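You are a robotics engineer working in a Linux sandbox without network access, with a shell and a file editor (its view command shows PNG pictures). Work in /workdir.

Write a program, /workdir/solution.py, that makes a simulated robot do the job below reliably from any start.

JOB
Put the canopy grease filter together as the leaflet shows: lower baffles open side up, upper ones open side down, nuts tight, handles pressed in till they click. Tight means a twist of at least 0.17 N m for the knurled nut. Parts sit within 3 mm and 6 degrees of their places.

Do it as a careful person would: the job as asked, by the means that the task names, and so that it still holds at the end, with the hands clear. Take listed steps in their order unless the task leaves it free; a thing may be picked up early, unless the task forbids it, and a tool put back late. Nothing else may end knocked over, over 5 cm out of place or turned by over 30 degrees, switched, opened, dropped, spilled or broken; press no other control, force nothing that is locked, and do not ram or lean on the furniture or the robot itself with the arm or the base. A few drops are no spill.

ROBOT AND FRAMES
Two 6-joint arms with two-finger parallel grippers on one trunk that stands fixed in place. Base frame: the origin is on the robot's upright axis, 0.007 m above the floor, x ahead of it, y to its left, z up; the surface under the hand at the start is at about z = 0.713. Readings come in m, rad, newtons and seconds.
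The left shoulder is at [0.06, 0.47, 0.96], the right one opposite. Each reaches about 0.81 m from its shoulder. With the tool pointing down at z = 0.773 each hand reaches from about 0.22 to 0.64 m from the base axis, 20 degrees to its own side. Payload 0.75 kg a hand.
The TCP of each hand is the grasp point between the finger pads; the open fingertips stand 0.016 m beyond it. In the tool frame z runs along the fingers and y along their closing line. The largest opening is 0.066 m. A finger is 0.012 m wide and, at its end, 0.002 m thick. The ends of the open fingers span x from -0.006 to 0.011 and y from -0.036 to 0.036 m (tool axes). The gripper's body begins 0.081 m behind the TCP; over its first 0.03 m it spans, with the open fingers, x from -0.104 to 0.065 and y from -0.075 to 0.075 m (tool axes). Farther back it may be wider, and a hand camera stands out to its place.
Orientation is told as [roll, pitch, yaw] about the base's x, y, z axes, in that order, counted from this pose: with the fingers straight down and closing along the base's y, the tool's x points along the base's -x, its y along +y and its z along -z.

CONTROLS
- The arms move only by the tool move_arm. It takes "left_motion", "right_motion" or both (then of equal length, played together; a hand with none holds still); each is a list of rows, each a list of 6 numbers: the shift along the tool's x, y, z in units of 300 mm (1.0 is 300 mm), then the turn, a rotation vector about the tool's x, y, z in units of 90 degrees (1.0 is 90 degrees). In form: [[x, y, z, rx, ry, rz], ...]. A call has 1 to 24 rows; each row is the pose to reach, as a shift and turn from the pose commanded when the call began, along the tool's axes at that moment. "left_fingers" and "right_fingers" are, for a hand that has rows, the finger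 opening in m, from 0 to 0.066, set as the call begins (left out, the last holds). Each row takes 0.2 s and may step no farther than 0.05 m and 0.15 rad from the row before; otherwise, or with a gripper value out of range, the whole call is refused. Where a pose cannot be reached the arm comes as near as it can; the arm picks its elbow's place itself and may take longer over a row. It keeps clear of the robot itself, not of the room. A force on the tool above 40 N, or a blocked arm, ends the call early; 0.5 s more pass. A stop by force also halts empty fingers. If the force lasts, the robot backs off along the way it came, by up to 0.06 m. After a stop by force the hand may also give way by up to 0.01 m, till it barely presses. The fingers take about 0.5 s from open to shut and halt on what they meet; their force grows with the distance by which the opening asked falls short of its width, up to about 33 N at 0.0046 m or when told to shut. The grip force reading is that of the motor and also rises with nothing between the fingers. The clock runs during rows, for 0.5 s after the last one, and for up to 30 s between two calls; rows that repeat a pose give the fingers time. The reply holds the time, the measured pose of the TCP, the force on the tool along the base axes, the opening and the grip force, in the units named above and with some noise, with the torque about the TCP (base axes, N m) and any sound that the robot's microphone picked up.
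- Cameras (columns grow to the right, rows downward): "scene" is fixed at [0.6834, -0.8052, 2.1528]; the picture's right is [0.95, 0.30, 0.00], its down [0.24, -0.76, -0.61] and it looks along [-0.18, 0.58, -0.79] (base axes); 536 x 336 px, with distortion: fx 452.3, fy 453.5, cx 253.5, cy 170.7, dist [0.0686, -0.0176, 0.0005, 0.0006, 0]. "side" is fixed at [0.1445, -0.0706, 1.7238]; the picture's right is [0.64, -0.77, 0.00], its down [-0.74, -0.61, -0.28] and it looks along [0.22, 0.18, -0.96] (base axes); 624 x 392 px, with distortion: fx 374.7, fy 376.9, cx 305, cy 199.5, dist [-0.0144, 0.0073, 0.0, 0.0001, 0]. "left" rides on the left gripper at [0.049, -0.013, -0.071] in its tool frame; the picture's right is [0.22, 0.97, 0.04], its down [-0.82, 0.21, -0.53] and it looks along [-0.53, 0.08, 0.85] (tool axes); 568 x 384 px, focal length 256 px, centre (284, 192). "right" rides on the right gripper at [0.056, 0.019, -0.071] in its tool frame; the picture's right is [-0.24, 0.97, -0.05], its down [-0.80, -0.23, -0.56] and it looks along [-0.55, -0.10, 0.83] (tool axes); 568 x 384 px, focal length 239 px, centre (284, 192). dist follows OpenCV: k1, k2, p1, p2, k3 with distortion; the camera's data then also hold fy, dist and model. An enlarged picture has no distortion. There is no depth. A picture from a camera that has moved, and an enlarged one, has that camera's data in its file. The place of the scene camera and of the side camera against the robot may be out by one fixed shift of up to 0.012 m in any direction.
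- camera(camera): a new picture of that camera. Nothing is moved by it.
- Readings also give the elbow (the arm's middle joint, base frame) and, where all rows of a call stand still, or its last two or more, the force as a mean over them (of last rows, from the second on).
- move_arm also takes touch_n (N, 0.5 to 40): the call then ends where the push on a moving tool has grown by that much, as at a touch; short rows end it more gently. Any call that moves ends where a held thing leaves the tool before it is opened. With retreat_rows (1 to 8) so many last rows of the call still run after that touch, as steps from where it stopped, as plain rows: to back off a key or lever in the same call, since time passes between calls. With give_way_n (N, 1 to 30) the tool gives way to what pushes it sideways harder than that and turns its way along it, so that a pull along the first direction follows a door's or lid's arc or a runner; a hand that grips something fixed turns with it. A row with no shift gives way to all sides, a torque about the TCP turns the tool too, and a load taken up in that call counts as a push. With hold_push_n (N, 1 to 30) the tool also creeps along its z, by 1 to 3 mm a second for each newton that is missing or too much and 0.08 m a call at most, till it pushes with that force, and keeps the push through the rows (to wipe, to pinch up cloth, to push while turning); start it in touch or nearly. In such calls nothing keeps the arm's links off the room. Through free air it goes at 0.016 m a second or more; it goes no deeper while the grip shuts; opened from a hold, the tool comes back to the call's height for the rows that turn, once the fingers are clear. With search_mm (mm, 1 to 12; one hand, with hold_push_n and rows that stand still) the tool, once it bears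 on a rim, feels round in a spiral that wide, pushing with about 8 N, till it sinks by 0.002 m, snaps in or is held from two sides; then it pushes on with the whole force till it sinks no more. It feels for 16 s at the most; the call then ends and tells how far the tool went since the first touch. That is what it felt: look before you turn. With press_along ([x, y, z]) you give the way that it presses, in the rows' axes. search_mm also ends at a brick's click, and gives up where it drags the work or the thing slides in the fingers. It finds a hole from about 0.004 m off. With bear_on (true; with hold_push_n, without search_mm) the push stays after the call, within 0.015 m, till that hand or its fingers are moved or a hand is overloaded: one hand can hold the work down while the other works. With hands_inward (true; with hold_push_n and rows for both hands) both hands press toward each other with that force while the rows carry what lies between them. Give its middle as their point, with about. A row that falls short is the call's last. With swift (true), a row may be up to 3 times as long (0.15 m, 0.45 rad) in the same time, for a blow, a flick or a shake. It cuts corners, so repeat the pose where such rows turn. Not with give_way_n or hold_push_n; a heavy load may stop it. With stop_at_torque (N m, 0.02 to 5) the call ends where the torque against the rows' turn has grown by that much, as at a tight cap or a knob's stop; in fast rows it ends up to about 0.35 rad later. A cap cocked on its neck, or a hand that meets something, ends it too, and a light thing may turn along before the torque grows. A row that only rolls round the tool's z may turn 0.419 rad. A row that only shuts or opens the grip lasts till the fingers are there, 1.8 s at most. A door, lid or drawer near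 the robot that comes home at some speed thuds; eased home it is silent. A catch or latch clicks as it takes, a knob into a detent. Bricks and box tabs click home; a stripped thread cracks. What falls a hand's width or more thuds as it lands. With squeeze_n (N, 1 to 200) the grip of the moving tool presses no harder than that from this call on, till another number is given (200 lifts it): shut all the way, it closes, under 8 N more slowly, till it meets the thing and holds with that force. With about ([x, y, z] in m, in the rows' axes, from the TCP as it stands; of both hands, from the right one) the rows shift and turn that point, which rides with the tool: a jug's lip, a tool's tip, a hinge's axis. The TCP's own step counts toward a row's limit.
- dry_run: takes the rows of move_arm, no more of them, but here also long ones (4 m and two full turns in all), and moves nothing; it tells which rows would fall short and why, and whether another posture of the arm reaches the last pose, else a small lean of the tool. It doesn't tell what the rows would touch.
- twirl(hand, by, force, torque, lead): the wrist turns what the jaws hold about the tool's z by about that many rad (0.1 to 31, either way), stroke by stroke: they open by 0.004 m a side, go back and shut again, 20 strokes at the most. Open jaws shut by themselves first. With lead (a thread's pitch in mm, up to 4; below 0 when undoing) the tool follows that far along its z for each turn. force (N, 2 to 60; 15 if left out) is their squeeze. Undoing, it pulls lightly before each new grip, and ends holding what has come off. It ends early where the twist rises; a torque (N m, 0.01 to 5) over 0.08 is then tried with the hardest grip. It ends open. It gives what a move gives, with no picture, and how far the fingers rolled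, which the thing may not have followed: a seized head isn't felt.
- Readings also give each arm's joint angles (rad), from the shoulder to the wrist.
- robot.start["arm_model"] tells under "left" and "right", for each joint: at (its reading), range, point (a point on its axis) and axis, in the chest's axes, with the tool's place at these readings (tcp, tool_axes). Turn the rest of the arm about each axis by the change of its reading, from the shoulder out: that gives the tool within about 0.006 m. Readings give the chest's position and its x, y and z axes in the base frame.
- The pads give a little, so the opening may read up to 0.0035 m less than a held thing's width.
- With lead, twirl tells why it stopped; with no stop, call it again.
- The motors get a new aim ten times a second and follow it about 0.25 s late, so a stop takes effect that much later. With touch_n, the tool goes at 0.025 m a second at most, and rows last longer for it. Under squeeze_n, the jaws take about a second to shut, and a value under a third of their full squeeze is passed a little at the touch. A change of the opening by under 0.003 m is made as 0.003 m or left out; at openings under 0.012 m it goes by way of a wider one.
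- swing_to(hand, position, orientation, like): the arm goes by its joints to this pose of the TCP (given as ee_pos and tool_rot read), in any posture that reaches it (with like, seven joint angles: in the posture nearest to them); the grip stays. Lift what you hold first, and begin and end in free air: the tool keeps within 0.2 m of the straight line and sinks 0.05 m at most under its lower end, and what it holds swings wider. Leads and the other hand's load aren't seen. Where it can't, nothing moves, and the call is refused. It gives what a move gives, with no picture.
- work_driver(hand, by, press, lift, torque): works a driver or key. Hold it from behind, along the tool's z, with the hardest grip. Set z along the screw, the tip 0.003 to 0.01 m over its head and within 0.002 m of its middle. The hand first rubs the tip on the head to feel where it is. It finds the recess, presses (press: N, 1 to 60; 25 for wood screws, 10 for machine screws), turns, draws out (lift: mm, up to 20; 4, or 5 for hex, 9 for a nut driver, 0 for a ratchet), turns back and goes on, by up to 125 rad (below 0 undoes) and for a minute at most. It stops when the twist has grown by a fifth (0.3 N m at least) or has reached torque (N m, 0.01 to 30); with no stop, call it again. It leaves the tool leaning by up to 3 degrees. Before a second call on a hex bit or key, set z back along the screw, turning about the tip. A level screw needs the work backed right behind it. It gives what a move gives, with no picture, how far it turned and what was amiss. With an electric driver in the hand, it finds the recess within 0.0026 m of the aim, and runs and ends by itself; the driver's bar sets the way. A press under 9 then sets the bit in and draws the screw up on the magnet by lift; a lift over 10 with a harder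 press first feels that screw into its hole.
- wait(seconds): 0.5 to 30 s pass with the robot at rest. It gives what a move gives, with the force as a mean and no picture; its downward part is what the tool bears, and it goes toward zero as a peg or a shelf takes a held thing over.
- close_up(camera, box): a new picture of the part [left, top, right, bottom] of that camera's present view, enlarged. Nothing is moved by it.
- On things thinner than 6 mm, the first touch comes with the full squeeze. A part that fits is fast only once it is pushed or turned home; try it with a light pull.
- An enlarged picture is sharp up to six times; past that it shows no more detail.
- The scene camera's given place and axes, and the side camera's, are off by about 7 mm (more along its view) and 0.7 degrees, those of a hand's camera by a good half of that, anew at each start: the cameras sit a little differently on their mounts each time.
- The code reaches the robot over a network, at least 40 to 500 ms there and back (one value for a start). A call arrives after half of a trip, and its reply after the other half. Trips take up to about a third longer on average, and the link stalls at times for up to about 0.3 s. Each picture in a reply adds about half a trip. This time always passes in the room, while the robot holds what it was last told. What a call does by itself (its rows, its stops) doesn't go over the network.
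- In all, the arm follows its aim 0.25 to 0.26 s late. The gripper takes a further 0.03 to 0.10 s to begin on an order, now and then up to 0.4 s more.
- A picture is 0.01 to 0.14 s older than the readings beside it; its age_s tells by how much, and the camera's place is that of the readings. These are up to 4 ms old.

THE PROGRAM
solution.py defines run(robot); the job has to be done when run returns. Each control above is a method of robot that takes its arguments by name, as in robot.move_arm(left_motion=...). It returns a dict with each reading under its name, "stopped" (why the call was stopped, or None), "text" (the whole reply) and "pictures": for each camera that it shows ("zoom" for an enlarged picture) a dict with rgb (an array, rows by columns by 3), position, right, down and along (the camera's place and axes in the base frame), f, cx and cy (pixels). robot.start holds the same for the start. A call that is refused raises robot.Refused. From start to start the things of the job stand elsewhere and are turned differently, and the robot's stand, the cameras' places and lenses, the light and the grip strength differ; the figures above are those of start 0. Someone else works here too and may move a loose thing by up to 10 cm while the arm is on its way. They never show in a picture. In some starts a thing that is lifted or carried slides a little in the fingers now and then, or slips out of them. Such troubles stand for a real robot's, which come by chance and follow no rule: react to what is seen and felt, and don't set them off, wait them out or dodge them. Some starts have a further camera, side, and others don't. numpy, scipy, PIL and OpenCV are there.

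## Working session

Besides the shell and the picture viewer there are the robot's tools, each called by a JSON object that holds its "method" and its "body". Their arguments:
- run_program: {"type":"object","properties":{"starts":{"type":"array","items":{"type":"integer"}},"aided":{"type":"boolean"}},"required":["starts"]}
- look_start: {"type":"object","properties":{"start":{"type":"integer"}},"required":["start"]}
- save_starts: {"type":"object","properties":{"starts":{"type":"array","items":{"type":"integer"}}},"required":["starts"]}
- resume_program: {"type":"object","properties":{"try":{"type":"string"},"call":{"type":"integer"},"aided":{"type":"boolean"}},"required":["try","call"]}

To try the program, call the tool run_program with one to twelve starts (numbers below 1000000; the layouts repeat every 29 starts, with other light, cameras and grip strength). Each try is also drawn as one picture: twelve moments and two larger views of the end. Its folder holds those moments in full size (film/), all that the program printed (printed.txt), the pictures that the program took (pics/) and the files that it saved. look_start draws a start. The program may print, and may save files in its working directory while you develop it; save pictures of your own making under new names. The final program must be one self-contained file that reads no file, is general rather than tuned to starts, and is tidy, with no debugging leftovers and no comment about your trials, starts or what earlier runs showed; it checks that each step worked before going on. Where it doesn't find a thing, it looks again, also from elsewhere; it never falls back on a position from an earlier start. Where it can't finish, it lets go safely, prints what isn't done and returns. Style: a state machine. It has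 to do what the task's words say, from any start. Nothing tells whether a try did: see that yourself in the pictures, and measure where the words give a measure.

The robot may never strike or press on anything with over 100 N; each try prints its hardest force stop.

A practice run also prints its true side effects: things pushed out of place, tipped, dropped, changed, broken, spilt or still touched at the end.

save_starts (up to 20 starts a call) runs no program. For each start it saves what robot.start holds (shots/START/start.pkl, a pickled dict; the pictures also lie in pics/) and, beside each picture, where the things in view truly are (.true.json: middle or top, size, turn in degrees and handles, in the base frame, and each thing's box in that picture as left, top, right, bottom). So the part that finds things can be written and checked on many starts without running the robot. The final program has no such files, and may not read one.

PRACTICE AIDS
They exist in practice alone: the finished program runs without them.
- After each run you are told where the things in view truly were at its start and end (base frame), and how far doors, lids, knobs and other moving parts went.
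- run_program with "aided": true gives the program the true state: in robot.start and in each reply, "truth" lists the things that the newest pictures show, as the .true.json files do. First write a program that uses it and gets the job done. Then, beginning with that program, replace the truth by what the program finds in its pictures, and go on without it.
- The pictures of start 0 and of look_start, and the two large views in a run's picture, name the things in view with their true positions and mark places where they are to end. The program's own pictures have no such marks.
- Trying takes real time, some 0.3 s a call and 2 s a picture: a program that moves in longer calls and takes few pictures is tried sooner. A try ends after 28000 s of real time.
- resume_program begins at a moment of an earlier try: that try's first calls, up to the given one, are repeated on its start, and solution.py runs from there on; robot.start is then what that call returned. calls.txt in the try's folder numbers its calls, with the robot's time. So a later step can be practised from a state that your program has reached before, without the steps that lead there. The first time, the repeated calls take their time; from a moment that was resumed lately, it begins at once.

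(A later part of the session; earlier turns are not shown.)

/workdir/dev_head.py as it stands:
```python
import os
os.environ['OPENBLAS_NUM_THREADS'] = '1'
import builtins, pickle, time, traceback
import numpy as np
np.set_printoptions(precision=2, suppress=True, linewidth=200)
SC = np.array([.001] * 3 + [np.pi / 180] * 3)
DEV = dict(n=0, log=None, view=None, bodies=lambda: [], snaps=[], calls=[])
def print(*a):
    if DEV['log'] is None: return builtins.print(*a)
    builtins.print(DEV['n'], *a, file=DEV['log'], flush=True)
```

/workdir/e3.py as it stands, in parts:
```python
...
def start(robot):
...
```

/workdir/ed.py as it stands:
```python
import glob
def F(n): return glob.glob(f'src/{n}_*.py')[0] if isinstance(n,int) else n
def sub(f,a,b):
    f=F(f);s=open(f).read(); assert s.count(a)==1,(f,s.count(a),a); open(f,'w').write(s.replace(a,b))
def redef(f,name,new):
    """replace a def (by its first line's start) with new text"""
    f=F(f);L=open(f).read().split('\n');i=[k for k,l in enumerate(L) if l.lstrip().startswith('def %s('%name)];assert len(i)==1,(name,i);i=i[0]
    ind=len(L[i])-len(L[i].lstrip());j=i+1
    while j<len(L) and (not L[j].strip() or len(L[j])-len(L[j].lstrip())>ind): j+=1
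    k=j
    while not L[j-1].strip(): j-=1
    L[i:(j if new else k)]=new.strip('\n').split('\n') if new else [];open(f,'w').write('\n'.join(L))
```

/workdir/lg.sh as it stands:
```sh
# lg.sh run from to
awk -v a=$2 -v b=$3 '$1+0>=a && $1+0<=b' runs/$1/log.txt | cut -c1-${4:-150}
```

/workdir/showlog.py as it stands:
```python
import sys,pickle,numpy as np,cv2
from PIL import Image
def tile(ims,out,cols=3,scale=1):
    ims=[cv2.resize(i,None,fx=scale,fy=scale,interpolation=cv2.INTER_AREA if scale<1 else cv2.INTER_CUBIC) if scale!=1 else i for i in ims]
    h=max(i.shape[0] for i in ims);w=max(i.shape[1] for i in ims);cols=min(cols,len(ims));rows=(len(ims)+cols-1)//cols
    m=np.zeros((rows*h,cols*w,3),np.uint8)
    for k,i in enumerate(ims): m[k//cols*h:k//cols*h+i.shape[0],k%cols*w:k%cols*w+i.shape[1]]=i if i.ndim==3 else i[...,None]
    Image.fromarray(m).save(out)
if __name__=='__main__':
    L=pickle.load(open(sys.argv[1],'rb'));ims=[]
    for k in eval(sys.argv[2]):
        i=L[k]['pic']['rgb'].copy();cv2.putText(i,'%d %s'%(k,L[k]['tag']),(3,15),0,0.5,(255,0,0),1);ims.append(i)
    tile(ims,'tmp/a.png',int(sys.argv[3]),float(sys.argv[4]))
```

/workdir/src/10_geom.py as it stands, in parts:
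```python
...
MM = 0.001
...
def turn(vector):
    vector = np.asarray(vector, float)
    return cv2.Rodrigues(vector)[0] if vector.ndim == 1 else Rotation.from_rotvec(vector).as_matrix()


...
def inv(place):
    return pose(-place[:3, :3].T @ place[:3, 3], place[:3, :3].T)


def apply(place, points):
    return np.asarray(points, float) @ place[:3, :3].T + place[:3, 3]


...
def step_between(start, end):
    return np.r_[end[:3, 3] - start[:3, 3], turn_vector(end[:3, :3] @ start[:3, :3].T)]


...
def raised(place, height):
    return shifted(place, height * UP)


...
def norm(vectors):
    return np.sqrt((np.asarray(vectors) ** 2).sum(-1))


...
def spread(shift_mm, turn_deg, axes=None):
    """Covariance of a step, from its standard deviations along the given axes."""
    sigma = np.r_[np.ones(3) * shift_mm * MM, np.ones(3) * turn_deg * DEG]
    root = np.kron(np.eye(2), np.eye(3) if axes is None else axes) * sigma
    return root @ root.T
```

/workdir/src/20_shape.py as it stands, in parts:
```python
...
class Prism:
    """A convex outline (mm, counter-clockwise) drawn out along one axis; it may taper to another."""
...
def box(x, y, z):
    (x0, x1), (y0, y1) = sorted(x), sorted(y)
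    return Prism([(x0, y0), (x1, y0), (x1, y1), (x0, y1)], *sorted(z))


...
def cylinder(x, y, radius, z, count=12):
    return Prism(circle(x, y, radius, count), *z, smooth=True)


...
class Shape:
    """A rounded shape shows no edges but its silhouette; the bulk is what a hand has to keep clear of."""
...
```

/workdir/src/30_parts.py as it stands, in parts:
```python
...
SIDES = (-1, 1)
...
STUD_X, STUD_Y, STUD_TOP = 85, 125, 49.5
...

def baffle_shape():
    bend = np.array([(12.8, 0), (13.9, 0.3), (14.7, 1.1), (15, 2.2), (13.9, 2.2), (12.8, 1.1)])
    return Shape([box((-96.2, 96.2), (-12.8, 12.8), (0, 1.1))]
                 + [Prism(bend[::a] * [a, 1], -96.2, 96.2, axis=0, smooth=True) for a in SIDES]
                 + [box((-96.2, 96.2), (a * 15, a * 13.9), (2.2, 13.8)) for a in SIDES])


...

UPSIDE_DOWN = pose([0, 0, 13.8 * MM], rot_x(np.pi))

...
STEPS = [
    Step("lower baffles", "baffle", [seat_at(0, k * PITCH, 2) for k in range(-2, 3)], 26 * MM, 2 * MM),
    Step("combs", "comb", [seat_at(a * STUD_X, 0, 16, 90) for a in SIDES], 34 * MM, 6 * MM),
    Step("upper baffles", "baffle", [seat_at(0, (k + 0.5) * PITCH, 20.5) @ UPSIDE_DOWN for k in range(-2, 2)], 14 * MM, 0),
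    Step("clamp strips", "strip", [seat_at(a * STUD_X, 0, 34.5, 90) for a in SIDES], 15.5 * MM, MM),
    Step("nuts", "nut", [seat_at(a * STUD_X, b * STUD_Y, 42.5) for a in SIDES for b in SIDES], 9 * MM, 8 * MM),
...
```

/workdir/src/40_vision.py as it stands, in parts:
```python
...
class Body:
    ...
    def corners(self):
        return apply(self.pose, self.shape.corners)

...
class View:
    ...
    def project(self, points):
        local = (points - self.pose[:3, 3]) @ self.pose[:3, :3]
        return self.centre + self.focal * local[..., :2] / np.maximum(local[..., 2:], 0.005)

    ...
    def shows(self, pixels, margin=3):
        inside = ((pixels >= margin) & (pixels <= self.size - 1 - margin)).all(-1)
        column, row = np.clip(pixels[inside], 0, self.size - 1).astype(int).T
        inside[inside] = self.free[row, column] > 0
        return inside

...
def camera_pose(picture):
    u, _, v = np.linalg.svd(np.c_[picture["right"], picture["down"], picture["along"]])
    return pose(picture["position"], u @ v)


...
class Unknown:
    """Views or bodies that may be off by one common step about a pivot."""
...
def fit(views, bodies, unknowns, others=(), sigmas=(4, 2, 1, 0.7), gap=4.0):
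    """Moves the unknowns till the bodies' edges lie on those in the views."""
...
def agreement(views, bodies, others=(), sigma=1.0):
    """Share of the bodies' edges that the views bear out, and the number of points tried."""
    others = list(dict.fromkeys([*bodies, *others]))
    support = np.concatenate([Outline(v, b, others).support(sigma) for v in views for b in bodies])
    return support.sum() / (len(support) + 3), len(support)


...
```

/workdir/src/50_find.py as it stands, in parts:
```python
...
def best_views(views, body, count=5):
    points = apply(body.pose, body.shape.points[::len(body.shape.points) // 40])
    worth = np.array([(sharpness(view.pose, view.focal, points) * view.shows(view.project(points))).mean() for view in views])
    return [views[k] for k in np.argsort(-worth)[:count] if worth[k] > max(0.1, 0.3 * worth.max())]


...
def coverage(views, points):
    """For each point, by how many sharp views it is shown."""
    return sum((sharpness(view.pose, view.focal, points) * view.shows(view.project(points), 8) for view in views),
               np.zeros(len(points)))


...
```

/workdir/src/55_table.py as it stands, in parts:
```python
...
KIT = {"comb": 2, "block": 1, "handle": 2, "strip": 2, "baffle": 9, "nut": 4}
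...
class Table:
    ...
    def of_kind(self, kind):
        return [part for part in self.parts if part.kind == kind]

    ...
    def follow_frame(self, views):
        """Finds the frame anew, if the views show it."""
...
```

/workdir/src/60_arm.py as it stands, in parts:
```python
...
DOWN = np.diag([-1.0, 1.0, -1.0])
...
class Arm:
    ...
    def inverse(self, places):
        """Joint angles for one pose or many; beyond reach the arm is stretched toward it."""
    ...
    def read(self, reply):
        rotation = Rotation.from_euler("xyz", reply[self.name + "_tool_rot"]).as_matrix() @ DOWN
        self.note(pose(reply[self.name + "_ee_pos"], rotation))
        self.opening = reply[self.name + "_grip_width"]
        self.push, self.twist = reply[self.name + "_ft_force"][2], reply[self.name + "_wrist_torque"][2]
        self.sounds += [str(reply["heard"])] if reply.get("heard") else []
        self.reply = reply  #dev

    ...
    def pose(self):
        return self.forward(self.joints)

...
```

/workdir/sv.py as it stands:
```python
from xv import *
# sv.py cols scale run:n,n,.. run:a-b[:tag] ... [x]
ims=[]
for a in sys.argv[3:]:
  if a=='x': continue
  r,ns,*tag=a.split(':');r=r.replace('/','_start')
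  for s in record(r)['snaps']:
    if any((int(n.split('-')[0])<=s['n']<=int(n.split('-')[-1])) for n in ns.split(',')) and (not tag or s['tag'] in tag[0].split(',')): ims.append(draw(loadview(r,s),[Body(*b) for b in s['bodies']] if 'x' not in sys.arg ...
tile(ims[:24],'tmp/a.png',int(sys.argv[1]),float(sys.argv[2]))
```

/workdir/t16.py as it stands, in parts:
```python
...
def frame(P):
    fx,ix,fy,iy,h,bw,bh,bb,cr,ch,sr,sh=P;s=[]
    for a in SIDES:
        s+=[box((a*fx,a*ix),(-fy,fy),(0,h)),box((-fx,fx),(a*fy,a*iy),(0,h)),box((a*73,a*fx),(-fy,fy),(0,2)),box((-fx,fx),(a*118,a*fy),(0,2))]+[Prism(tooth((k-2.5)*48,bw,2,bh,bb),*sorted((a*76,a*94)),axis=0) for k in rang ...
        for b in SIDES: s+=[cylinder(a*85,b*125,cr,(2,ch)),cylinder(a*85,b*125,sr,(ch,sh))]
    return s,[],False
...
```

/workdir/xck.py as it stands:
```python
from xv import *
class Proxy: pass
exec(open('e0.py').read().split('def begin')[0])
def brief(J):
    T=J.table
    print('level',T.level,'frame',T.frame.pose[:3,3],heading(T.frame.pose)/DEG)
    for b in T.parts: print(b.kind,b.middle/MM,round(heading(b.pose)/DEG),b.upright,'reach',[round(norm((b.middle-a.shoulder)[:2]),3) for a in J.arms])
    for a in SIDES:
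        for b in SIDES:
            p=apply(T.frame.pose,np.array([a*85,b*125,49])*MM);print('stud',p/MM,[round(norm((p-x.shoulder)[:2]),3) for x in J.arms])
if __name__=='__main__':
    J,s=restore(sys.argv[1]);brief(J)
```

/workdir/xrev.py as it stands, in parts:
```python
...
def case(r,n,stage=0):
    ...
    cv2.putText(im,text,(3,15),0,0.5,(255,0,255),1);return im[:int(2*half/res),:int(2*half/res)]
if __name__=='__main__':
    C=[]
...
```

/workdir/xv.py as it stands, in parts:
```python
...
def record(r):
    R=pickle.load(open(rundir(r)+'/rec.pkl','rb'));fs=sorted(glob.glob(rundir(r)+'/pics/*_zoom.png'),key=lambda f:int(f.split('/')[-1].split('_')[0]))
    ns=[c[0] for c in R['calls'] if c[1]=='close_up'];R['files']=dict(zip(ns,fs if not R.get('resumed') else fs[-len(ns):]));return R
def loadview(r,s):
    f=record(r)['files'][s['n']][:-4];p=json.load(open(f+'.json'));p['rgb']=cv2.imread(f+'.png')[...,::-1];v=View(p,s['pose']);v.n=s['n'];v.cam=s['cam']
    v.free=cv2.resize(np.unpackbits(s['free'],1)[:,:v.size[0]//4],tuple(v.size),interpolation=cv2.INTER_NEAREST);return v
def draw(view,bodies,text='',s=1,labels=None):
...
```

```bash
cd /workdir && python - <<'EOF'
from xrev import *
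J,vs,lo,hi=case('024_start1',476);T=J.table;T.follow_frame(vs);vs=best_views(vs,T.frame,6)
U=[Unknown(v,spread(1.5,.4),T.frame.middle) for v in vs];fit(vs,[T.frame],U,T.bodies,(2,1,.7))
ims=[]
for v in vs[:4]:
    P=apply(T.frame.pose,np.array([(x,y,25) for x in(-85,85) for y in(-90,0,90)])*MM);p=v.project(P);d=norm(P-v.pose[:3,3])+9*~v.shows(p,50)
    c=np.clip(p[d.argmin()]*4,[380,230],[568*4-380,384*4-230]).astype(int);ims.append(draw(v,T.bodies,'',4)[c[1]-230:c[1]+230,c[0]-380:c[0]+380])
tile(ims,'tmp/a.png',2,1)
EOF
```

```text
follow 0.57 [-0.07 -0.3   0.38 -0.17  0.01  0.03]
```

View /workdir/tmp/a.png

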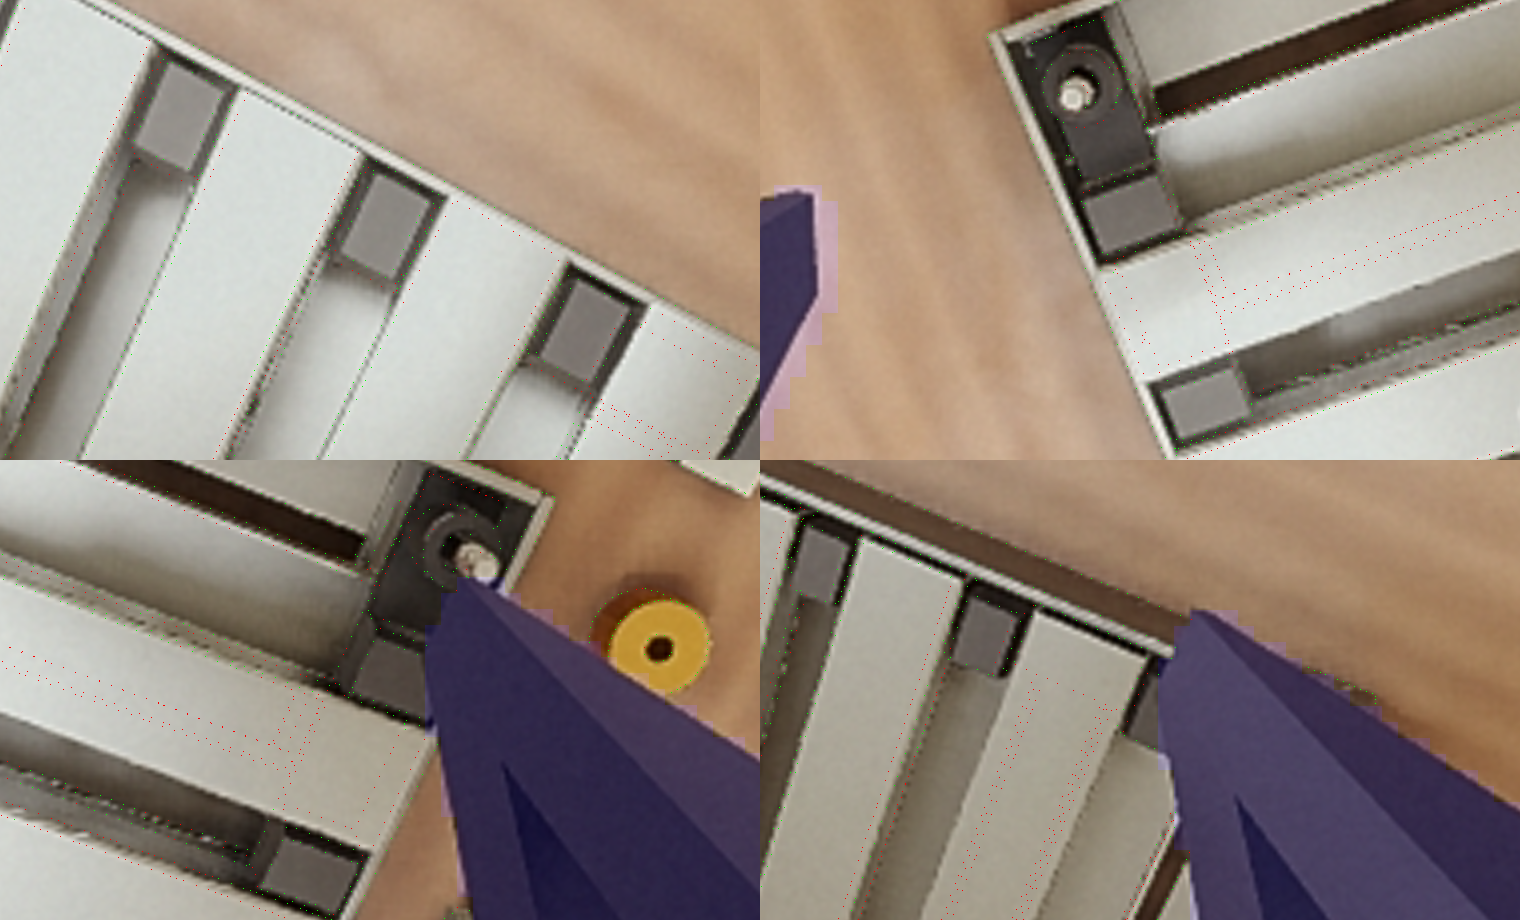

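```bash
cd /workdir && python - <<'EOF'
from xv import *
ims=[]
for r,a,b in (('024_start1',330,360),('024_start7',330,400)):
    S=[s for s in record(r)['snaps'] if a<s['n']<b and s['tag']=='pick'][:2]
    for s in S:
        v=loadview(r,s);ims.append(draw(v,[Body(*b) for b in s['bodies']],str(s['n']),3)[100:900,660:1060])
tile(ims,'tmp/a.png',4,1)
EOF
```

```text
(no output)
```

View /workdir/tmp/a.png

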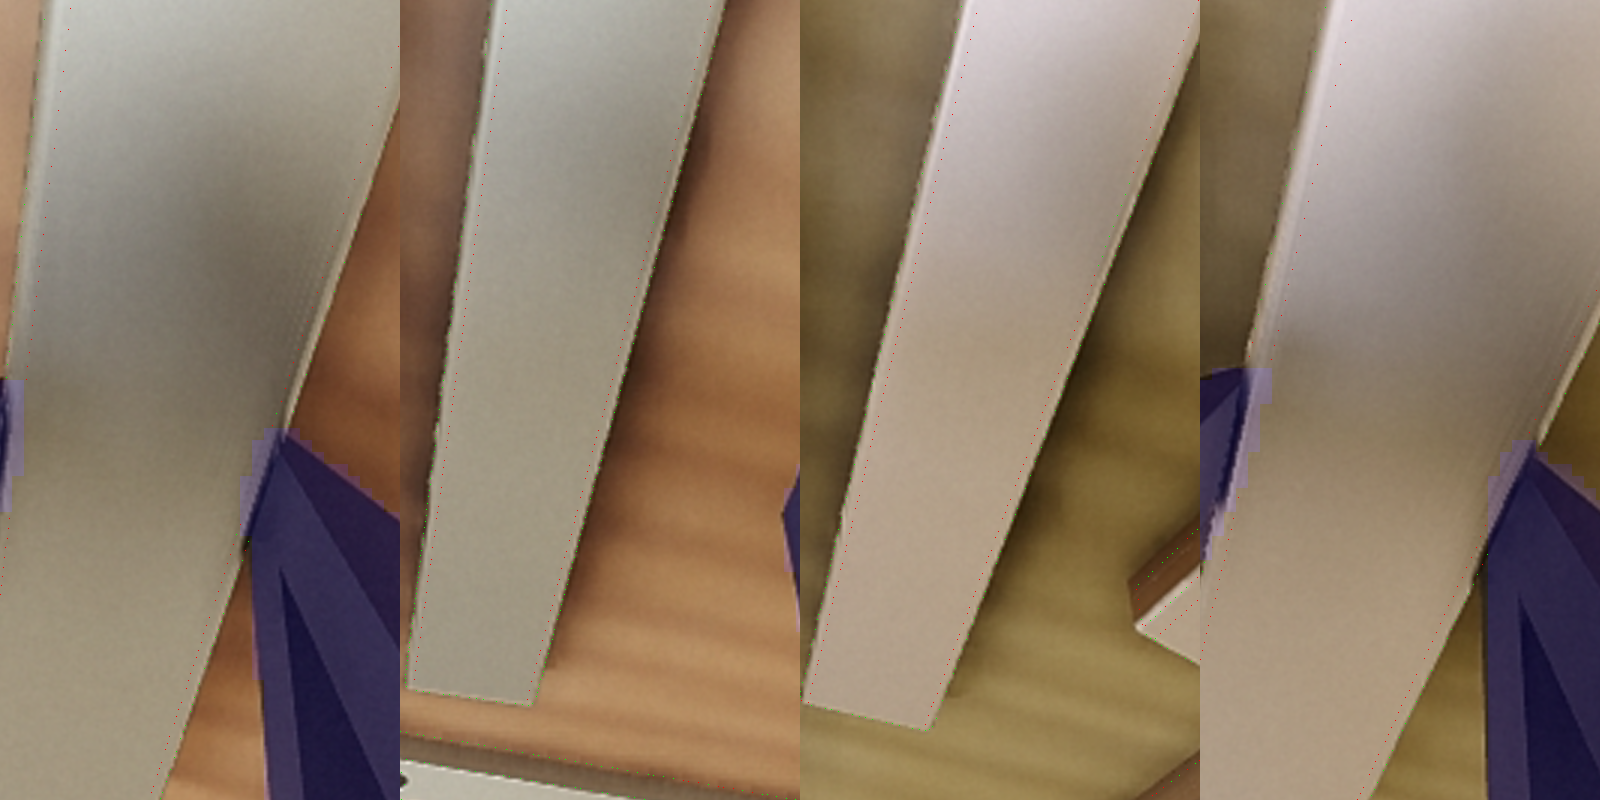

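```bash
cd /workdir && grep -h offsets runs/024_start1/log.txt runs/024_start7/log.txt | cut -c90-; ls runs/024_start7; ls runs/024_start7/film | head -20; cat start0/pics/000_side.json | head -c 600; ls start0/pics
```

```text
18.83 160.84 716.76]
95.5  165.95 729.87]
calls.txt
ck
film
film.png
log.txt
pics
printed.txt
rec.pkl
solution.py
00_0s.png
01_57s.png
02_111s.png
03_163s.png
04_273s.png
05_425s.png
06_649s.png
07_909s.png
08_1119s.png
09_1307s.png
10_1612s.png
11_1972s.png
{"position": [0.1445, -0.0706, 1.7238], "right": [0.6383, -0.7697, 0.0], "down": [-0.738, -0.612, -0.2842], "along": [0.2188, 0.1814, -0.9588], "f": 374.7, "cx": 305.0, "cy": 199.5, "fy": 376.9, "dist": [-0.0144, 0.0073, 0.0, 0.0001, 0], "model": "radial", "age_s": 0.043}000_left.json
000_left.png
000_right.json
000_right.png
000_scene.json
000_scene.png
000_side.json
000_side.png
```

```bash
cd /workdir && python - <<'EOF'
from ed import *
redef(20,'baffle_shape','''
def baffle_shape():
    wall = np.array([(13.9, 0.3), (14.75, 0.3), (15, 14), (13.9, 14)])
    return Shape([box((-96.2, 96.2), (-13.9, 13.9), (0.3, 1.1))] + [Prism(wall[::a] * [a, 1], -96.2, 96.2, axis=0) for a in SIDES])
''')
sub(30,'pose([0, 0, 13.8 * MM]','pose([0, 0, 14 * MM]')
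EOF
grep -l baffle_shape src/*; python t32.py 024/1:387 024/1:476 024/7:489 024/7:1025 024/7:1088 024/7:900 024/10:228 024/2:236| grep -v follow
```

```text
src/30_parts.py
low [-2.78  1.17 18.49 -1.27 -2.91]; com [0.93 1.09]; upp [4.55 4.35 3.32]; cla []; nut []; 
nut 0.4 (np.float64(0.6147786465378986), 13091)
low [-2.6   0.87  1.91 -0.57 -1.49]; com [0.89 1.06]; upp [2.08 4.53 3.09]; cla []; nut []; 
nut -1.5 (np.float64(0.6172368567937153), 11804)
low [1.25 0.14 0.   2.56 0.72]; com [0.66 0.28]; upp [ 1.43 -0.   -0.69  1.18]; cla []; nut []; 
(np.float64(0.6761172912304746), 3909)
low [-1.46 -2.94  0.25 -0.16 -1.01]; com [-3.54 -0.04]; upp [-1.9   2.34  4.05 -0.93]; cla [ 0.1  -0.14]; nut [-0. -0.]; 
(np.float64(0.7069389877540768), 5826)
low [-2.58  0.    0.32 -2.29  0.  ]; com [-5.83  1.39]; upp [-0.3   1.11  1.43  2.33]; cla [ 0.72 -1.84]; nut [-0. -0.]; 
(np.float64(0.7450116178216954), 6845)
low [-0.84  0.33 -4.32 -2.79  0.  ]; com [2.04 0.51]; upp [-0.62 -0.8   0.27  1.19]; cla [-0.07 -0.64]; nut [-0. -0.]; 
(np.float64(0.6557770111713741), 8626)
low [-0.89 -0.04  0.62 -0.72]; com []; upp []; cla []; nut []; 
nut -0.5 (np.float64(0.7638848755101412), 9527)
low [ 2.36  0.   -2.2   0.  ]; com []; upp []; cla []; nut []; 
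nut 0.1 (np.float64(0.7607532438479985), 6605)Traceback (most recent call last):
  File "<stdin>", line 2, in <module>
  File "/workdir/ed.py", line 7, in redef
    f=F(f);L=open(f).read().split('\n');i=[k for k,l in enumerate(L) if l.lstrip().startswith('def %s('%name)];assert len(i)==1,(name,i);i=i[0]
                                                                                                                      ^^^^^^^^^
AssertionError: ('baffle_shape', [])
```

```bash
cd /workdir && python - <<'EOF'
from ed import *
redef(30,'baffle_shape','''
def baffle_shape():
    wall = np.array([(13.9, 0.3), (14.75, 0.3), (15, 14), (13.9, 14)])
    return Shape([box((-96.2, 96.2), (-13.9, 13.9), (0.3, 1.1))] + [Prism(wall[::a] * [a, 1], -96.2, 96.2, axis=0) for a in SIDES])
''')
sub(30,'pose([0, 0, 13.8 * MM]','pose([0, 0, 14 * MM]')
EOF
cat > t32.py <<'EOF'
from xrev import *
Z=np.arange(-3,4.1,.5)
def scan(vs,T,group):
    P=[b.pose for b in group];A=[]
    for z in Z:
        for b,p in zip(group,P): b.pose=raised(p,z*MM)
        A.append(agreement(vs,group,[b for b in T.bodies if b is not T.frame or group[0].kind!='w'],.8)[0])
    for b,p in zip(group,P): b.pose=p
    A=np.convolve(np.pad(A,1,'edge'),[.25,.5,.25],'valid');return '%.1f(%.2f)'%(Z[np.argmax(A)],max(A))
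for a in sys.argv[1:]:
    r,n=a.replace('/','_start').split(':')
    J,vs,lo,hi=case(r,int(n));T=J.table;T.follow_frame(vs)
    vs=best_views(vs,T.frame,5)
    U=[Unknown(v,spread(1.5,.4),T.frame.middle) for v in vs]
    fit(vs,[T.frame],U,T.bodies,(2,1,.7));out=[]
    for s in STEPS:
        g=[b for b in T.fitted if b.kind==s.kind and abs(T.fitted[b][2,3]-s.seats[0][2,3])<.003]
        if g: out+=[s.name[:3],scan(vs,T,g)]
    out+=['stud',scan(vs,T,[Body('w',T.frame.pose,Shape([cylinder(a * STUD_X, b * STUD_Y, 3, (16, STUD_TOP - 1)) for a in SIDES for b in SIDES],spacing=.5*MM))])]
    for k in KIT:
        g=[b for b in T.of_kind(k) if coverage(vs,b.core).min()>2]
        for b in g: fit(vs,[b],[Unknown(b,spread([2,2,3],[.05,.05,1]),b.middle)],T.bodies,(2.5,1.5,1,.7))
        if g: out+=['|',k,np.array([b.corners[:,2].min()-T.level for b in g]).round(4)/MM]
    print(*out)
EOF
python t32.py 024/1:387 024/1:476 024/7:489 024/7:1025 024/7:1088 024/7:1141 024/7:900 024/10:228 024/2:236 024/5:100 | grep -v follow
```

```text
low -1.0(0.38) com 0.0(0.55) upp 0.0(0.64) stud 0.5(0.69) | nut [0.4]
low -0.5(0.42) com 0.0(0.59) upp 0.5(0.67) stud 1.0(0.63) | nut [-1.6]
low 0.0(0.67) com 1.0(0.59) upp 2.5(0.60) stud 3.0(0.65)
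low 0.5(0.66) com 0.5(0.55) upp 0.0(0.60) cla -0.5(0.47) nut -3.0(0.00) stud -3.0(0.38)
low 1.5(0.66) com 0.5(0.51) upp 0.0(0.64) cla -0.5(0.56) nut -3.0(0.00) stud -3.0(0.35)
low 1.0(0.62) com 0.5(0.62) upp -1.5(0.61) cla -0.5(0.72) nut 3.0(0.65) stud -2.0(0.45)
low -2.0(0.59) com 3.0(0.51) upp -1.5(0.50) cla 1.5(0.50) nut -3.0(0.00) stud 0.5(0.33)
low -1.0(0.57) stud 0.5(0.65) | nut [-0.5]
low -2.0(0.55) stud 0.5(0.70) | nut [0.1]
stud 1.0(0.66) | nut [-0.2]
```

```bash
cd /workdir && (sh lg.sh 024_start1 230 330; sh lg.sh 024_start7 190 300; sh lg.sh 024_start7 530 580) | grep -E "==|lower \(|   in" | cut -c1-100 | tail -32; sh lg.sh 024_start7 720 1020 120 | grep -v -E "load|take|confirm|frame" | cut -c1-110
```

```text
198    in [-1.44 -0.14  1.25 -1.45 -1.48  1.01]
201 == fetch combs 4.25 right [ 0.51 -0.13] [0. 0. 8.] [ 0.47 -0.   -0.88]
221 lower (4, array([0.76, 0.03])) [ 0.84  0.47 28.48  0.23  0.47 28.43] 2.2
222    in [ 0.85  0.27 28.27  0.58  0.26 29.65]
223 lower (4, array([0.76, 0.03])) [ 1.55  3.93 15.32  1.38  3.91 18.89] 8.1
224    in [ 0.51  4.5   8.65  2.35  3.95 25.81]
239 lower (7, array([1.81, 2.39])) [-0.26  0.81 29.82 -1.01  0.8  31.01] 2.5
240    in [ 0.59  1.55 24.67 -1.4   1.28 36.63]
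242 lower (7, array([1.81, 2.39])) [ -4.7  -15.22  44.01  -5.61 -15.59  29.79] -0.4
243    in [ -4.61 -14.7   37.43  -4.93 -14.7   37.  ]
258 lower (7, array([ 1.07, 10.69])) [ 3.   11.73 63.96  2.12 11.3  79.19] -0.7
259    in [ 2.95 11.66 64.14  2.4  11.23 79.32]
261 lower (7, array([ 1.07, 10.69])) [ 2.81 10.89 62.28  2.17 10.48 77.25] -1.5
262    in [ 2.63 10.9  62.41  2.11 10.5  77.18]
271 lower (1, array([0.55, 0.91])) [ 0.33  2.2  34.11 -2.01  2.18 36.42] 9.4
272    in [ 0.43  1.95 35.39 -1.99  1.94 35.27]
273 lower (1, array([0.55, 0.91])) [ 0.09  3.74 33.38 -1.26  3.71 37.28] 7.7
274    in [ 0.36  3.37 35.42  0.06  3.37 35.49]
289 lower (7, array([1.95, 1.  ])) [-1.6  -0.47 26.15 -1.99 -0.47 26.09] 2.5
290    in [-1.58 -0.66 27.09 -1.84 -0.67 24.76]
291 lower (7, array([1.95, 1.  ])) [-0.83 -0.32  5.24 -1.67 -0.33  3.42] 4.2
292    in [-0.95 -0.66  5.54 -1.12 -0.67  3.22]
295 == fetch combs 7.46 right [ 0.56 -0.11] [0. 0. 8.] [ 0.34 -0.   -0.94]
549 lower (6, array([0.86, 0.43])) [ 0.17 -0.65  9.22  1.32 -0.65 10.87] 2.0
550    in [ 0.22 -0.47  9.38  1.28 -0.47 11.05]
551 lower (6, array([0.86, 0.43])) [-0.12 -0.74  1.47  1.24 -0.74  3.02] 2.4
552    in [ 0.57 -0.7   2.41  0.8  -0.7   3.29]
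555 == fetch clamp strips 2.19 left [0.48 0.4 ] [0. 0. 1.] [ 0.  0. -1.]
577 lower (7, array([1.11, 0.32])) [ 1.88 -1.15 11.93  0.76 -1.13 14.98] 7.9
578    in [ 2.39 -1.02 11.15  0.95 -0.98 15.44]
579 lower (7, array([1.11, 0.32])) [ 3.06 -2.07 11.7   1.83 -2.05 14.93] 1.7
580    in [ 3.48 -1.99 11.07  1.87 -1.95 15.55]
720 seen [ 4.42 -4.42 10.04]
729 on (3, array([0.43, 0.19])) [ 2.87 -1.91  9.1 ]
730 rolled [ 0.83 -3.37  8.01]
731 seen [ 1.59 -4.01 10.35]
740 on (3, array([0.47, 0.15])) [-0.04  0.64  9.11]
741 rolled [-0.83 -0.24  7.59]
742 seen [ 0.12 -0.56  8.3 ]
745 nut 0.67 [ 0.19  0.84 -0.1 ] [-84.68 125.27  50.7 ]
752 nut 0.72 [ 0.2   0.51 -0.25] [-84.   125.84  49.66]
759 nut 0.66 [0.5  0.77 0.21] [-83.87 126.02  49.08]
768 nut 0.69 [ 0.4   0.09 -0.02] [-84.33 125.91  48.25]
775 nut 0.71 [ 0.35  0.52 -0.33] [-83.1  127.36  47.14]
784 nut 0.69 [ 0.54  1.06 -0.06] [-83.68 127.45  46.28]
788   < move_arm stopped in row 13 (left hand): the torque grew by the amount asked; the com 
800 tight [0.05 0.04 0.03 0.06 0.04 0.06 0.12 0.1  0.2  0.11 0.17 0.28] 0.05
802 == fetch nuts 7.7 left [0.54 0.04] [ 2.33 -2.33  4.  ] [ 0.24 -0.24 -0.94]
815 spot 600 0.52 [ 0.4  -0.03]
820 == fetch nuts 0.0 right [ 0.4  -0.03] [-3.5  0.   2.8] [ 0.  0. -1.]
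846 on (7, array([1.91, 0.2 ])) [0.48 0.32 9.7 ]
847 rolled [0.44 1.62 7.75]
848 seen [-0.54 -0.73  6.65]
851 nut 0.74 [-0.43  0.42  0.47] [ -85.97 -125.31   49.62]
858 nut 0.7 [-0.51  0.03 -0.61] [ -86.59 -126.38   48.21]
866 nut 0.77 [-0.08  0.41 -0.09] [ -86.92 -127.11   47.32]
875 nut 0.76 [-1.28  0.87  0.04] [ -87.63 -126.35   46.56]
882 nut 0.74 [-0.36 -0.4   0.18] [ -89.03 -126.65   45.94]
890 nut 0.71 [ 0.02  0.51 -0.14] [ -88.78 -126.19   45.  ]
895   < move_arm stopped in row 14 (right hand): the torque grew by the amount asked; the co 
897   < move_arm stopped in row 1 (right hand): the held thing left the tool; the commanded  
897 Setback: the right arm stopped in row 1 (right hand): the held thing left the tool; the commanded pose is 
911 review 0.05 5
911 follow 0.59 [ 0.9  -5.91 -1.27 -0.33  0.06  1.51]
911 nut 0.63 | 0.61
919 review 0.13 9
919 follow 0.65 [-0.02 -0.05 -0.07 -0.05  0.17  0.02]
919 nut 0.57 | 0.47
938 review 0.25 15
938 follow 0.6 [ 0.25 -0.04  0.35  0.38  0.13 -0.01]
938 nut 0.57 | 0.54
965 review 1 25
965 follow 0.6 [-0.    0.01  0.35  0.39  0.14 -0.01]
965 found nut [716.14  94.17  22.43] 37 [-0.66  0.33  0.68]
965 nut 0.76 | 0.69
965 == fetch nuts 7.98 left [0.59 0.08] [ 3.18 -0.85  1.6 ] [-0.33  0.09 -0.94]
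974 spot 600 0.72 [0.57 0.28]
979 == fetch nuts 0.0 left [0.57 0.28] [-2.47 -2.47  2.8 ] [ 0.  0. -1.]
1006 on (7, array([2.44, 2.23])) [ 2.49 -1.3  12.03]
1007 rolled [-13.54  -3.16  10.03]
1008 seen [-17.4    0.2   15.77]
1018   < move_arm stopped in row 2 (left hand): the force on the tool passed its limit at 42  
1018 Setback: the left arm stopped in row 2 (left hand): the force on the tool passed its limit at 42 N (the r
1019 spot 600 0.57 [ 0.31 -0.03]
```

```bash
cd /workdir && cat > xfr.py <<'EOF'
from xv import *
class A(Arm):
    def __init__(s,n): s.name=n;s.shoulder=np.array([.06,.47 if n=='left' else -.47,.96])
def trace(r,name):
    a=A(name);C=None;out=[]
    for n,fn,kw,rep in record(r)['calls']:
        if fn!='move_arm' or name+'_motion' not in kw: continue
        M=pose(rep[name+'_ee_pos'],Rotation.from_euler('xyz',rep[name+'_tool_rot']).as_matrix()@DOWN)
        rows=np.array(kw[name+'_motion'])*np.repeat([.3,np.pi/2],3)
        if C is None:
            S=pickle.load(open('shots/%s/start.pkl'%r.split('start')[1],'rb'));C=pose(S[name+'_ee_pos'],Rotation.from_euler('xyz',S[name+'_tool_rot']).as_matrix()@DOWN)
        P=np.array([C]+[C@pose(x[:3],turn(x[3:])) for x in rows]);C=P[-1]
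        out.append(dict(n=n,c=a.inverse(P),q=a.inverse(M),F=np.array(rep[name+'_ft_force']),stop=bool(rep['stopped']),M=M,w=rep[name+'_grip_width']))
        if rep['stopped']: break
    return a,out
if __name__=='__main__':
    a,T=trace(sys.argv[1].replace('/','_start'),sys.argv[2])
    for p,t in zip(T,T[1:]):
        if int(sys.argv[3])<=t['n']<=int(sys.argv[4]):
            f=lambda x:' '.join('%6.1f'%v for v in x[:5]*1e3)
            print(t['n'],'dc',f(t['c'][-1]-t['c'][0]),'|dq',f(t['q']-p['q']),'|e',f(t['q']-t['c'][-1]))
EOF
python xfr.py 024/7 left 584 593; echo; python xfr.py 024/7 left 711 729
```

```text
(no output)
```

```bash
cd /workdir && sed -i "s/        if rep\['stopped'\]: break/        if rep['stopped']: C=M/" xfr.py && python xfr.py 024/7 left 584 593; echo; python xfr.py 024/7 left 711 729
```

```text
584 dc  -94.3  243.7 -377.0   14.2  158.0 |dq  -88.7  214.3 -363.3   11.1  150.6 |e   -0.6   -9.9    8.5   22.4    0.2
586 dc   -0.9   27.0   -7.1    4.0  -17.2 |dq   -1.0   25.9   -6.1    2.3  -13.9 |e   -0.7  -11.0    9.5   20.8    3.4
587 dc    2.1    8.0   -2.3   -2.2    9.5 |dq    1.4   10.6   -4.4   -1.5    5.1 |e   -1.4   -8.4    7.4   21.5   -0.9
588 dc   -0.6   -9.2    4.7    0.6   -0.0 |dq   -0.3    0.5   -0.9   -0.2    7.7 |e   -1.2    1.3    1.8   20.7    6.8
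589 dc    0.0  -13.1    7.0    0.7   -9.7 |dq   -0.1   -0.8    1.4    0.4   -3.2 |e   -1.4   13.6   -3.9   20.4   13.3
590 dc    0.2   -7.7    2.0    0.2   -2.7 |dq    0.5   -0.7    3.5    1.9  -12.6 |e   -1.0   20.6   -2.3   22.1    3.4
591 dc   -0.7   -2.4   -5.7   -2.5    9.9 |dq   -0.7    0.9   -1.0    0.2    9.2 |e   -1.0   23.8    2.4   24.8    2.7
592 dc    0.4   -3.9   -3.1   -3.1   -1.6 |dq   -0.0   -0.5    0.8   -1.5   -2.2 |e   -1.4   27.3    6.2   26.5    2.1
593 dc   -0.8   51.6   10.2    0.6  -26.4 |dq    0.1    6.9    1.1   -4.0  -20.5 |e   -0.5  -17.4   -2.9   21.8    8.0

711 dc -262.3 -773.9 1309.0   -3.0 -488.4 |dq -281.2 -820.9 1301.8    2.3 -483.7 |e  -15.0  -10.7   -7.1   -3.5    7.3
714 dc  -19.5   50.5   48.4    1.5  -93.4 |dq  -19.5   51.6   37.0   -3.0  -91.4 |e  -15.0   -9.5  -18.5   -8.0    9.2
715 dc    3.6  -32.5   -8.0   -6.6   12.7 |dq   -0.1   -1.1    0.7   -1.9    5.7 |e  -18.6   21.9   -9.8   -3.2    2.3
716 dc    2.6   -3.8   -5.9   -1.1    1.7 |dq    0.8   -1.1   -2.0   -0.8    5.6 |e  -20.4   24.6   -6.0   -2.9    6.2
717 dc    1.4   -3.1   -0.6   -0.7   -4.6 |dq    1.2   -7.5   -0.3    0.0   -3.2 |e  -20.5   20.2   -5.7   -2.2    7.6
718 dc    0.4   46.2   13.0    3.0  -25.2 |dq    1.2    8.7    1.6    2.4  -22.4 |e  -19.7  -17.2  -17.1   -2.8   10.3
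719 dc    0.0    0.0    0.0    0.0    0.0 |dq   -4.3    1.0    0.5   -4.6   -6.9 |e  -24.0  -16.2  -16.5   -7.4    3.4
721 dc    0.0    0.0    0.0    0.0    0.0 |dq   11.0    1.7    0.0    8.9    4.0 |e  -13.1  -14.5  -16.5    1.5    7.5
722 dc   -8.8 -110.8  -17.7   -3.3   97.5 |dq   -9.9  -75.4   -6.2   -7.7   85.7 |e  -14.1   20.8   -5.0   -2.9   -4.3
725 dc    8.7   91.4   23.4    3.1  -83.8 |dq    2.8   60.3   10.3    2.3  -70.1 |e  -20.1  -10.3  -18.1   -3.7    9.5
726 dc   -3.6    5.6    1.8   -0.7    1.6 |dq   -1.5    2.7    6.1    2.2   -6.2 |e  -18.0  -13.2  -13.8   -0.8    1.7
727 dc   -0.5    2.3  -10.8   -2.3    8.1 |dq   -1.0    4.4   -3.6   -7.0   11.1 |e  -18.6  -11.1   -6.6   -5.5    4.7
728 dc    1.5   -3.3   -1.6    4.7   -6.7 |dq    1.3    0.6   -1.6    4.1   -1.2 |e  -18.9   -7.2   -6.6   -6.0   10.1
729 dc    0.4   23.0   12.4    1.1  -23.8 |dq   -0.5    5.9    2.6    3.2  -27.9 |e  -19.8  -24.4  -16.4   -3.9    6.0
```

```bash
cd /workdir && cat > t33.py <<'EOF'
from xfr import *
for r in ('024_start7','024_start1','024_start3','024_start10','024_start0'):
    R=record(r);a,T=trace(r,'left')
    D=np.array([np.r_[t['c'][-1]-t['c'][0],t['q']-p['q'],t['q']-t['c'][-1],p['q']-t['c'][0],len(t['c'])] for p,t in zip(T,T[1:]) if np.abs(t['c']-t['c'][0]).max()<.03 and abs(t['w']-p['w'])<.001 and norm(t['F'])<5])*1e3
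    print(r,len(D),'rms dc',D[:,:6].std(0),'dq',D[:,6:12].std(0))
    print('   slope',np.array([np.polyfit(D[:,j],D[:,6+j],1)[0] for j in range(6)]),'res',np.array([np.std(D[:,6+j]-np.polyval(np.polyfit(D[:,j],D[:,6+j],1),D[:,j])) for j in range(6)]))
    byn={t['n']:t for t in T};X=[]
    for n,f in R['files'].items():
        if n-1 in byn and R['calls'][n-1][2]['camera']=='left': X.append(inv(byn[n-1]['M'])@camera_pose(json.load(open(f[:-3]+'json'))))
    print('   cam',np.std([step_between(X[0],x)/SC for x in X],0))
    Q=np.array([np.array(c[3]['left_joint angles'])[[0,1,3,4,5,6]]*[-1,1,1,-1,1,-1]-byn[c[0]]['q'] for c in R['calls'] if c[0] in byn]);print('   q',np.median(Q,0)*1e3,Q.std(0)*1e3)
EOF
python t33.py
```

```text
024_start7 62 rms dc [ 3.14 12.37  7.34  7.03  9.7   7.84] dq [2.21 7.03 4.72 7.09 8.75 7.33]
   slope [0.59 0.34 0.43 0.91 0.76 0.7 ] res [1.19 5.62 3.5  2.99 4.75 4.82]
   cam [0.16 0.2  0.17 0.05 0.06 0.11]
   q [ 0.04  1.44 -1.81  0.02  0.48  0.78] [0.73 0.9  1.24 1.24 1.38 1.42]
024_start1 16 rms dc [ 4.02 12.65  8.63  9.72 10.52 10.45] dq [ 2.95  7.59  5.6   9.98  9.66 10.84]
   slope [0.65 0.33 0.53 0.96 0.71 0.95] res [1.35 6.32 3.24 3.46 6.16 4.24]
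   cam [0.17 0.17 0.2  0.05 0.05 0.04]
   q [ 0.08  1.67 -2.23 -0.2   1.03  1.02] [0.65 0.89 1.39 1.18 1.36 1.29]
024_start3 12 rms dc [ 3.46 10.29 10.06  6.41  7.91  7.48] dq [2.45 6.25 1.96 8.68 8.18 6.98]
   slope [0.4  0.46 0.15 1.13 0.83 0.78] res [2.01 4.05 1.23 4.81 4.85 3.83]
   cam [0.17 0.16 0.17 0.05 0.08 0.04]
   q [ 0.02  1.32 -1.78 -0.14  0.53  0.91] [0.71 0.81 1.15 1.44 1.36 1.45]
024_start10 27 rms dc [ 4.45 11.96  8.2   7.5  10.65  9.63] dq [ 3.18  6.34  5.82  8.01  9.46 11.92]
   slope [0.51 0.34 0.52 0.93 0.79 1.03] res [2.22 4.91 3.96 3.93 4.26 6.67]
   cam [0.17 0.18 0.19 0.05 0.05 0.04]
   q [ 0.02  1.44 -1.93 -0.07  1.22  0.88] [0.72 0.82 1.06 1.23 1.25 1.56]
024_start0 24 rms dc [ 5.27 10.75  5.84  7.08 11.62  7.6 ] dq [ 3.17  6.92  4.63  7.32 11.12  8.92]
   slope [0.47 0.55 0.29 0.89 0.87 1.01] res [2.   3.62 4.31 3.79 4.7  4.53]
   cam [0.15 0.16 0.17 0.04 0.05 0.03]
   q [-0.04  1.4  -1.73  0.04  0.46  0.78] [0.78 0.87 1.24 1.33 1.44 1.41]
```

```bash
cd /workdir && sh lg.sh 024_start7 201 260 130 | grep -v -E "lower|   in"; python sv.py 4 0.68 024/7:210-250
```

```text
201 frame 0.74 1156 [-1.04 -0.33  0.19 -0.01 -0.09 -0.28] [ 0.3   0.23 -0.41 -0.01 -0.06 -0.06] [  0.82 437.  ]
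201 inspect 0.81 510 [-0.18 -0.85  1.13 -0.18 -0.8   1.26] -0.7655969078364551
201 == fetch combs 4.25 right [ 0.51 -0.13] [0. 0. 8.] [ 0.47 -0.   -0.88]
204 confirm comb 0.89 [-1.13  0.57 -0.41 -0.06  1.04  0.06]
209 take right comb room 12.1 (2, array([1.08, 1.33])) (0, array([2.16, 0.27])) w 17.0 30.8 [-1.18 -0.8  -0.8  -0.08  0.31 -0.03]
211 load [0.77 0.72] 440 [ 0.63  0.25 -0.24 -0.16 -0.19 -0.15]
213 frame 0.72 1715 [-0.85 -0.53 -0.62 -0.07  0.26  0.17] [ 0.1   0.31  0.08  0.03 -0.01 -0.05] [  0.87 675.  ]
215 load [0.76 0.71] 440 [-0.    0.02 -0.16 -0.03  0.08  0.02]
215 frame 0.73 1303 [ 0.4   0.35  0.57  0.    0.01 -0.07] [ 0.06 -0.03 -0.12 -0.01  0.02  0.03] [ 0.69 93.  ]
222 load [0.76 0.7 ] 440 [ 0.09  0.   -0.01 -0.05 -0.35 -0.05]
224 load [0.62 0.7 ] 450 [ 0.44  0.24  0.24  1.03 -2.9  -0.34]
227 frame 0.77 1631 [ 0.56  1.7  -0.39 -0.02  0.32 -0.23] [-0.01  0.28  0.13  0.   -0.02  0.  ] [  0.86 679.  ]
229 load [0.78 0.72] 448 [ 0.06  0.02  0.05  0.31 -0.12  0.05]
229 frame 0.72 1368 [ 0.44  0.53  0.31  0.02  0.01 -0.1 ] [ 0.26  0.16  0.39  0.   -0.03  0.1 ] [  0.7 123. ]
240 load [0.62 0.7 ] 445 [ 0.49  0.06  0.28  0.16 -2.32  0.27]
243 load [0.6  0.76] 435 [ 0.64 -0.03  0.28  0.08 -2.92 -0.01]
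246 frame 0.78 1037 [-2.   -4.31 -0.05  0.14  0.12  0.77] [-0.1   0.09 -0.08  0.01  0.02  0.07] [  0.86 491.  ]
248 load [0.72 0.75] 441 [-0.45 -0.01 -0.24 -0.18  2.54  0.12]
248 frame 0.72 1252 [ 0.84  0.91  0.46  0.01  0.01 -0.26] [ 0.09  0.28  0.25 -0.01  0.01  0.08] [ 0.74 73.  ]
259 load [0.8  0.74] 443 [ 0.    0.02  0.04  0.18 -0.06 -0.04]
```

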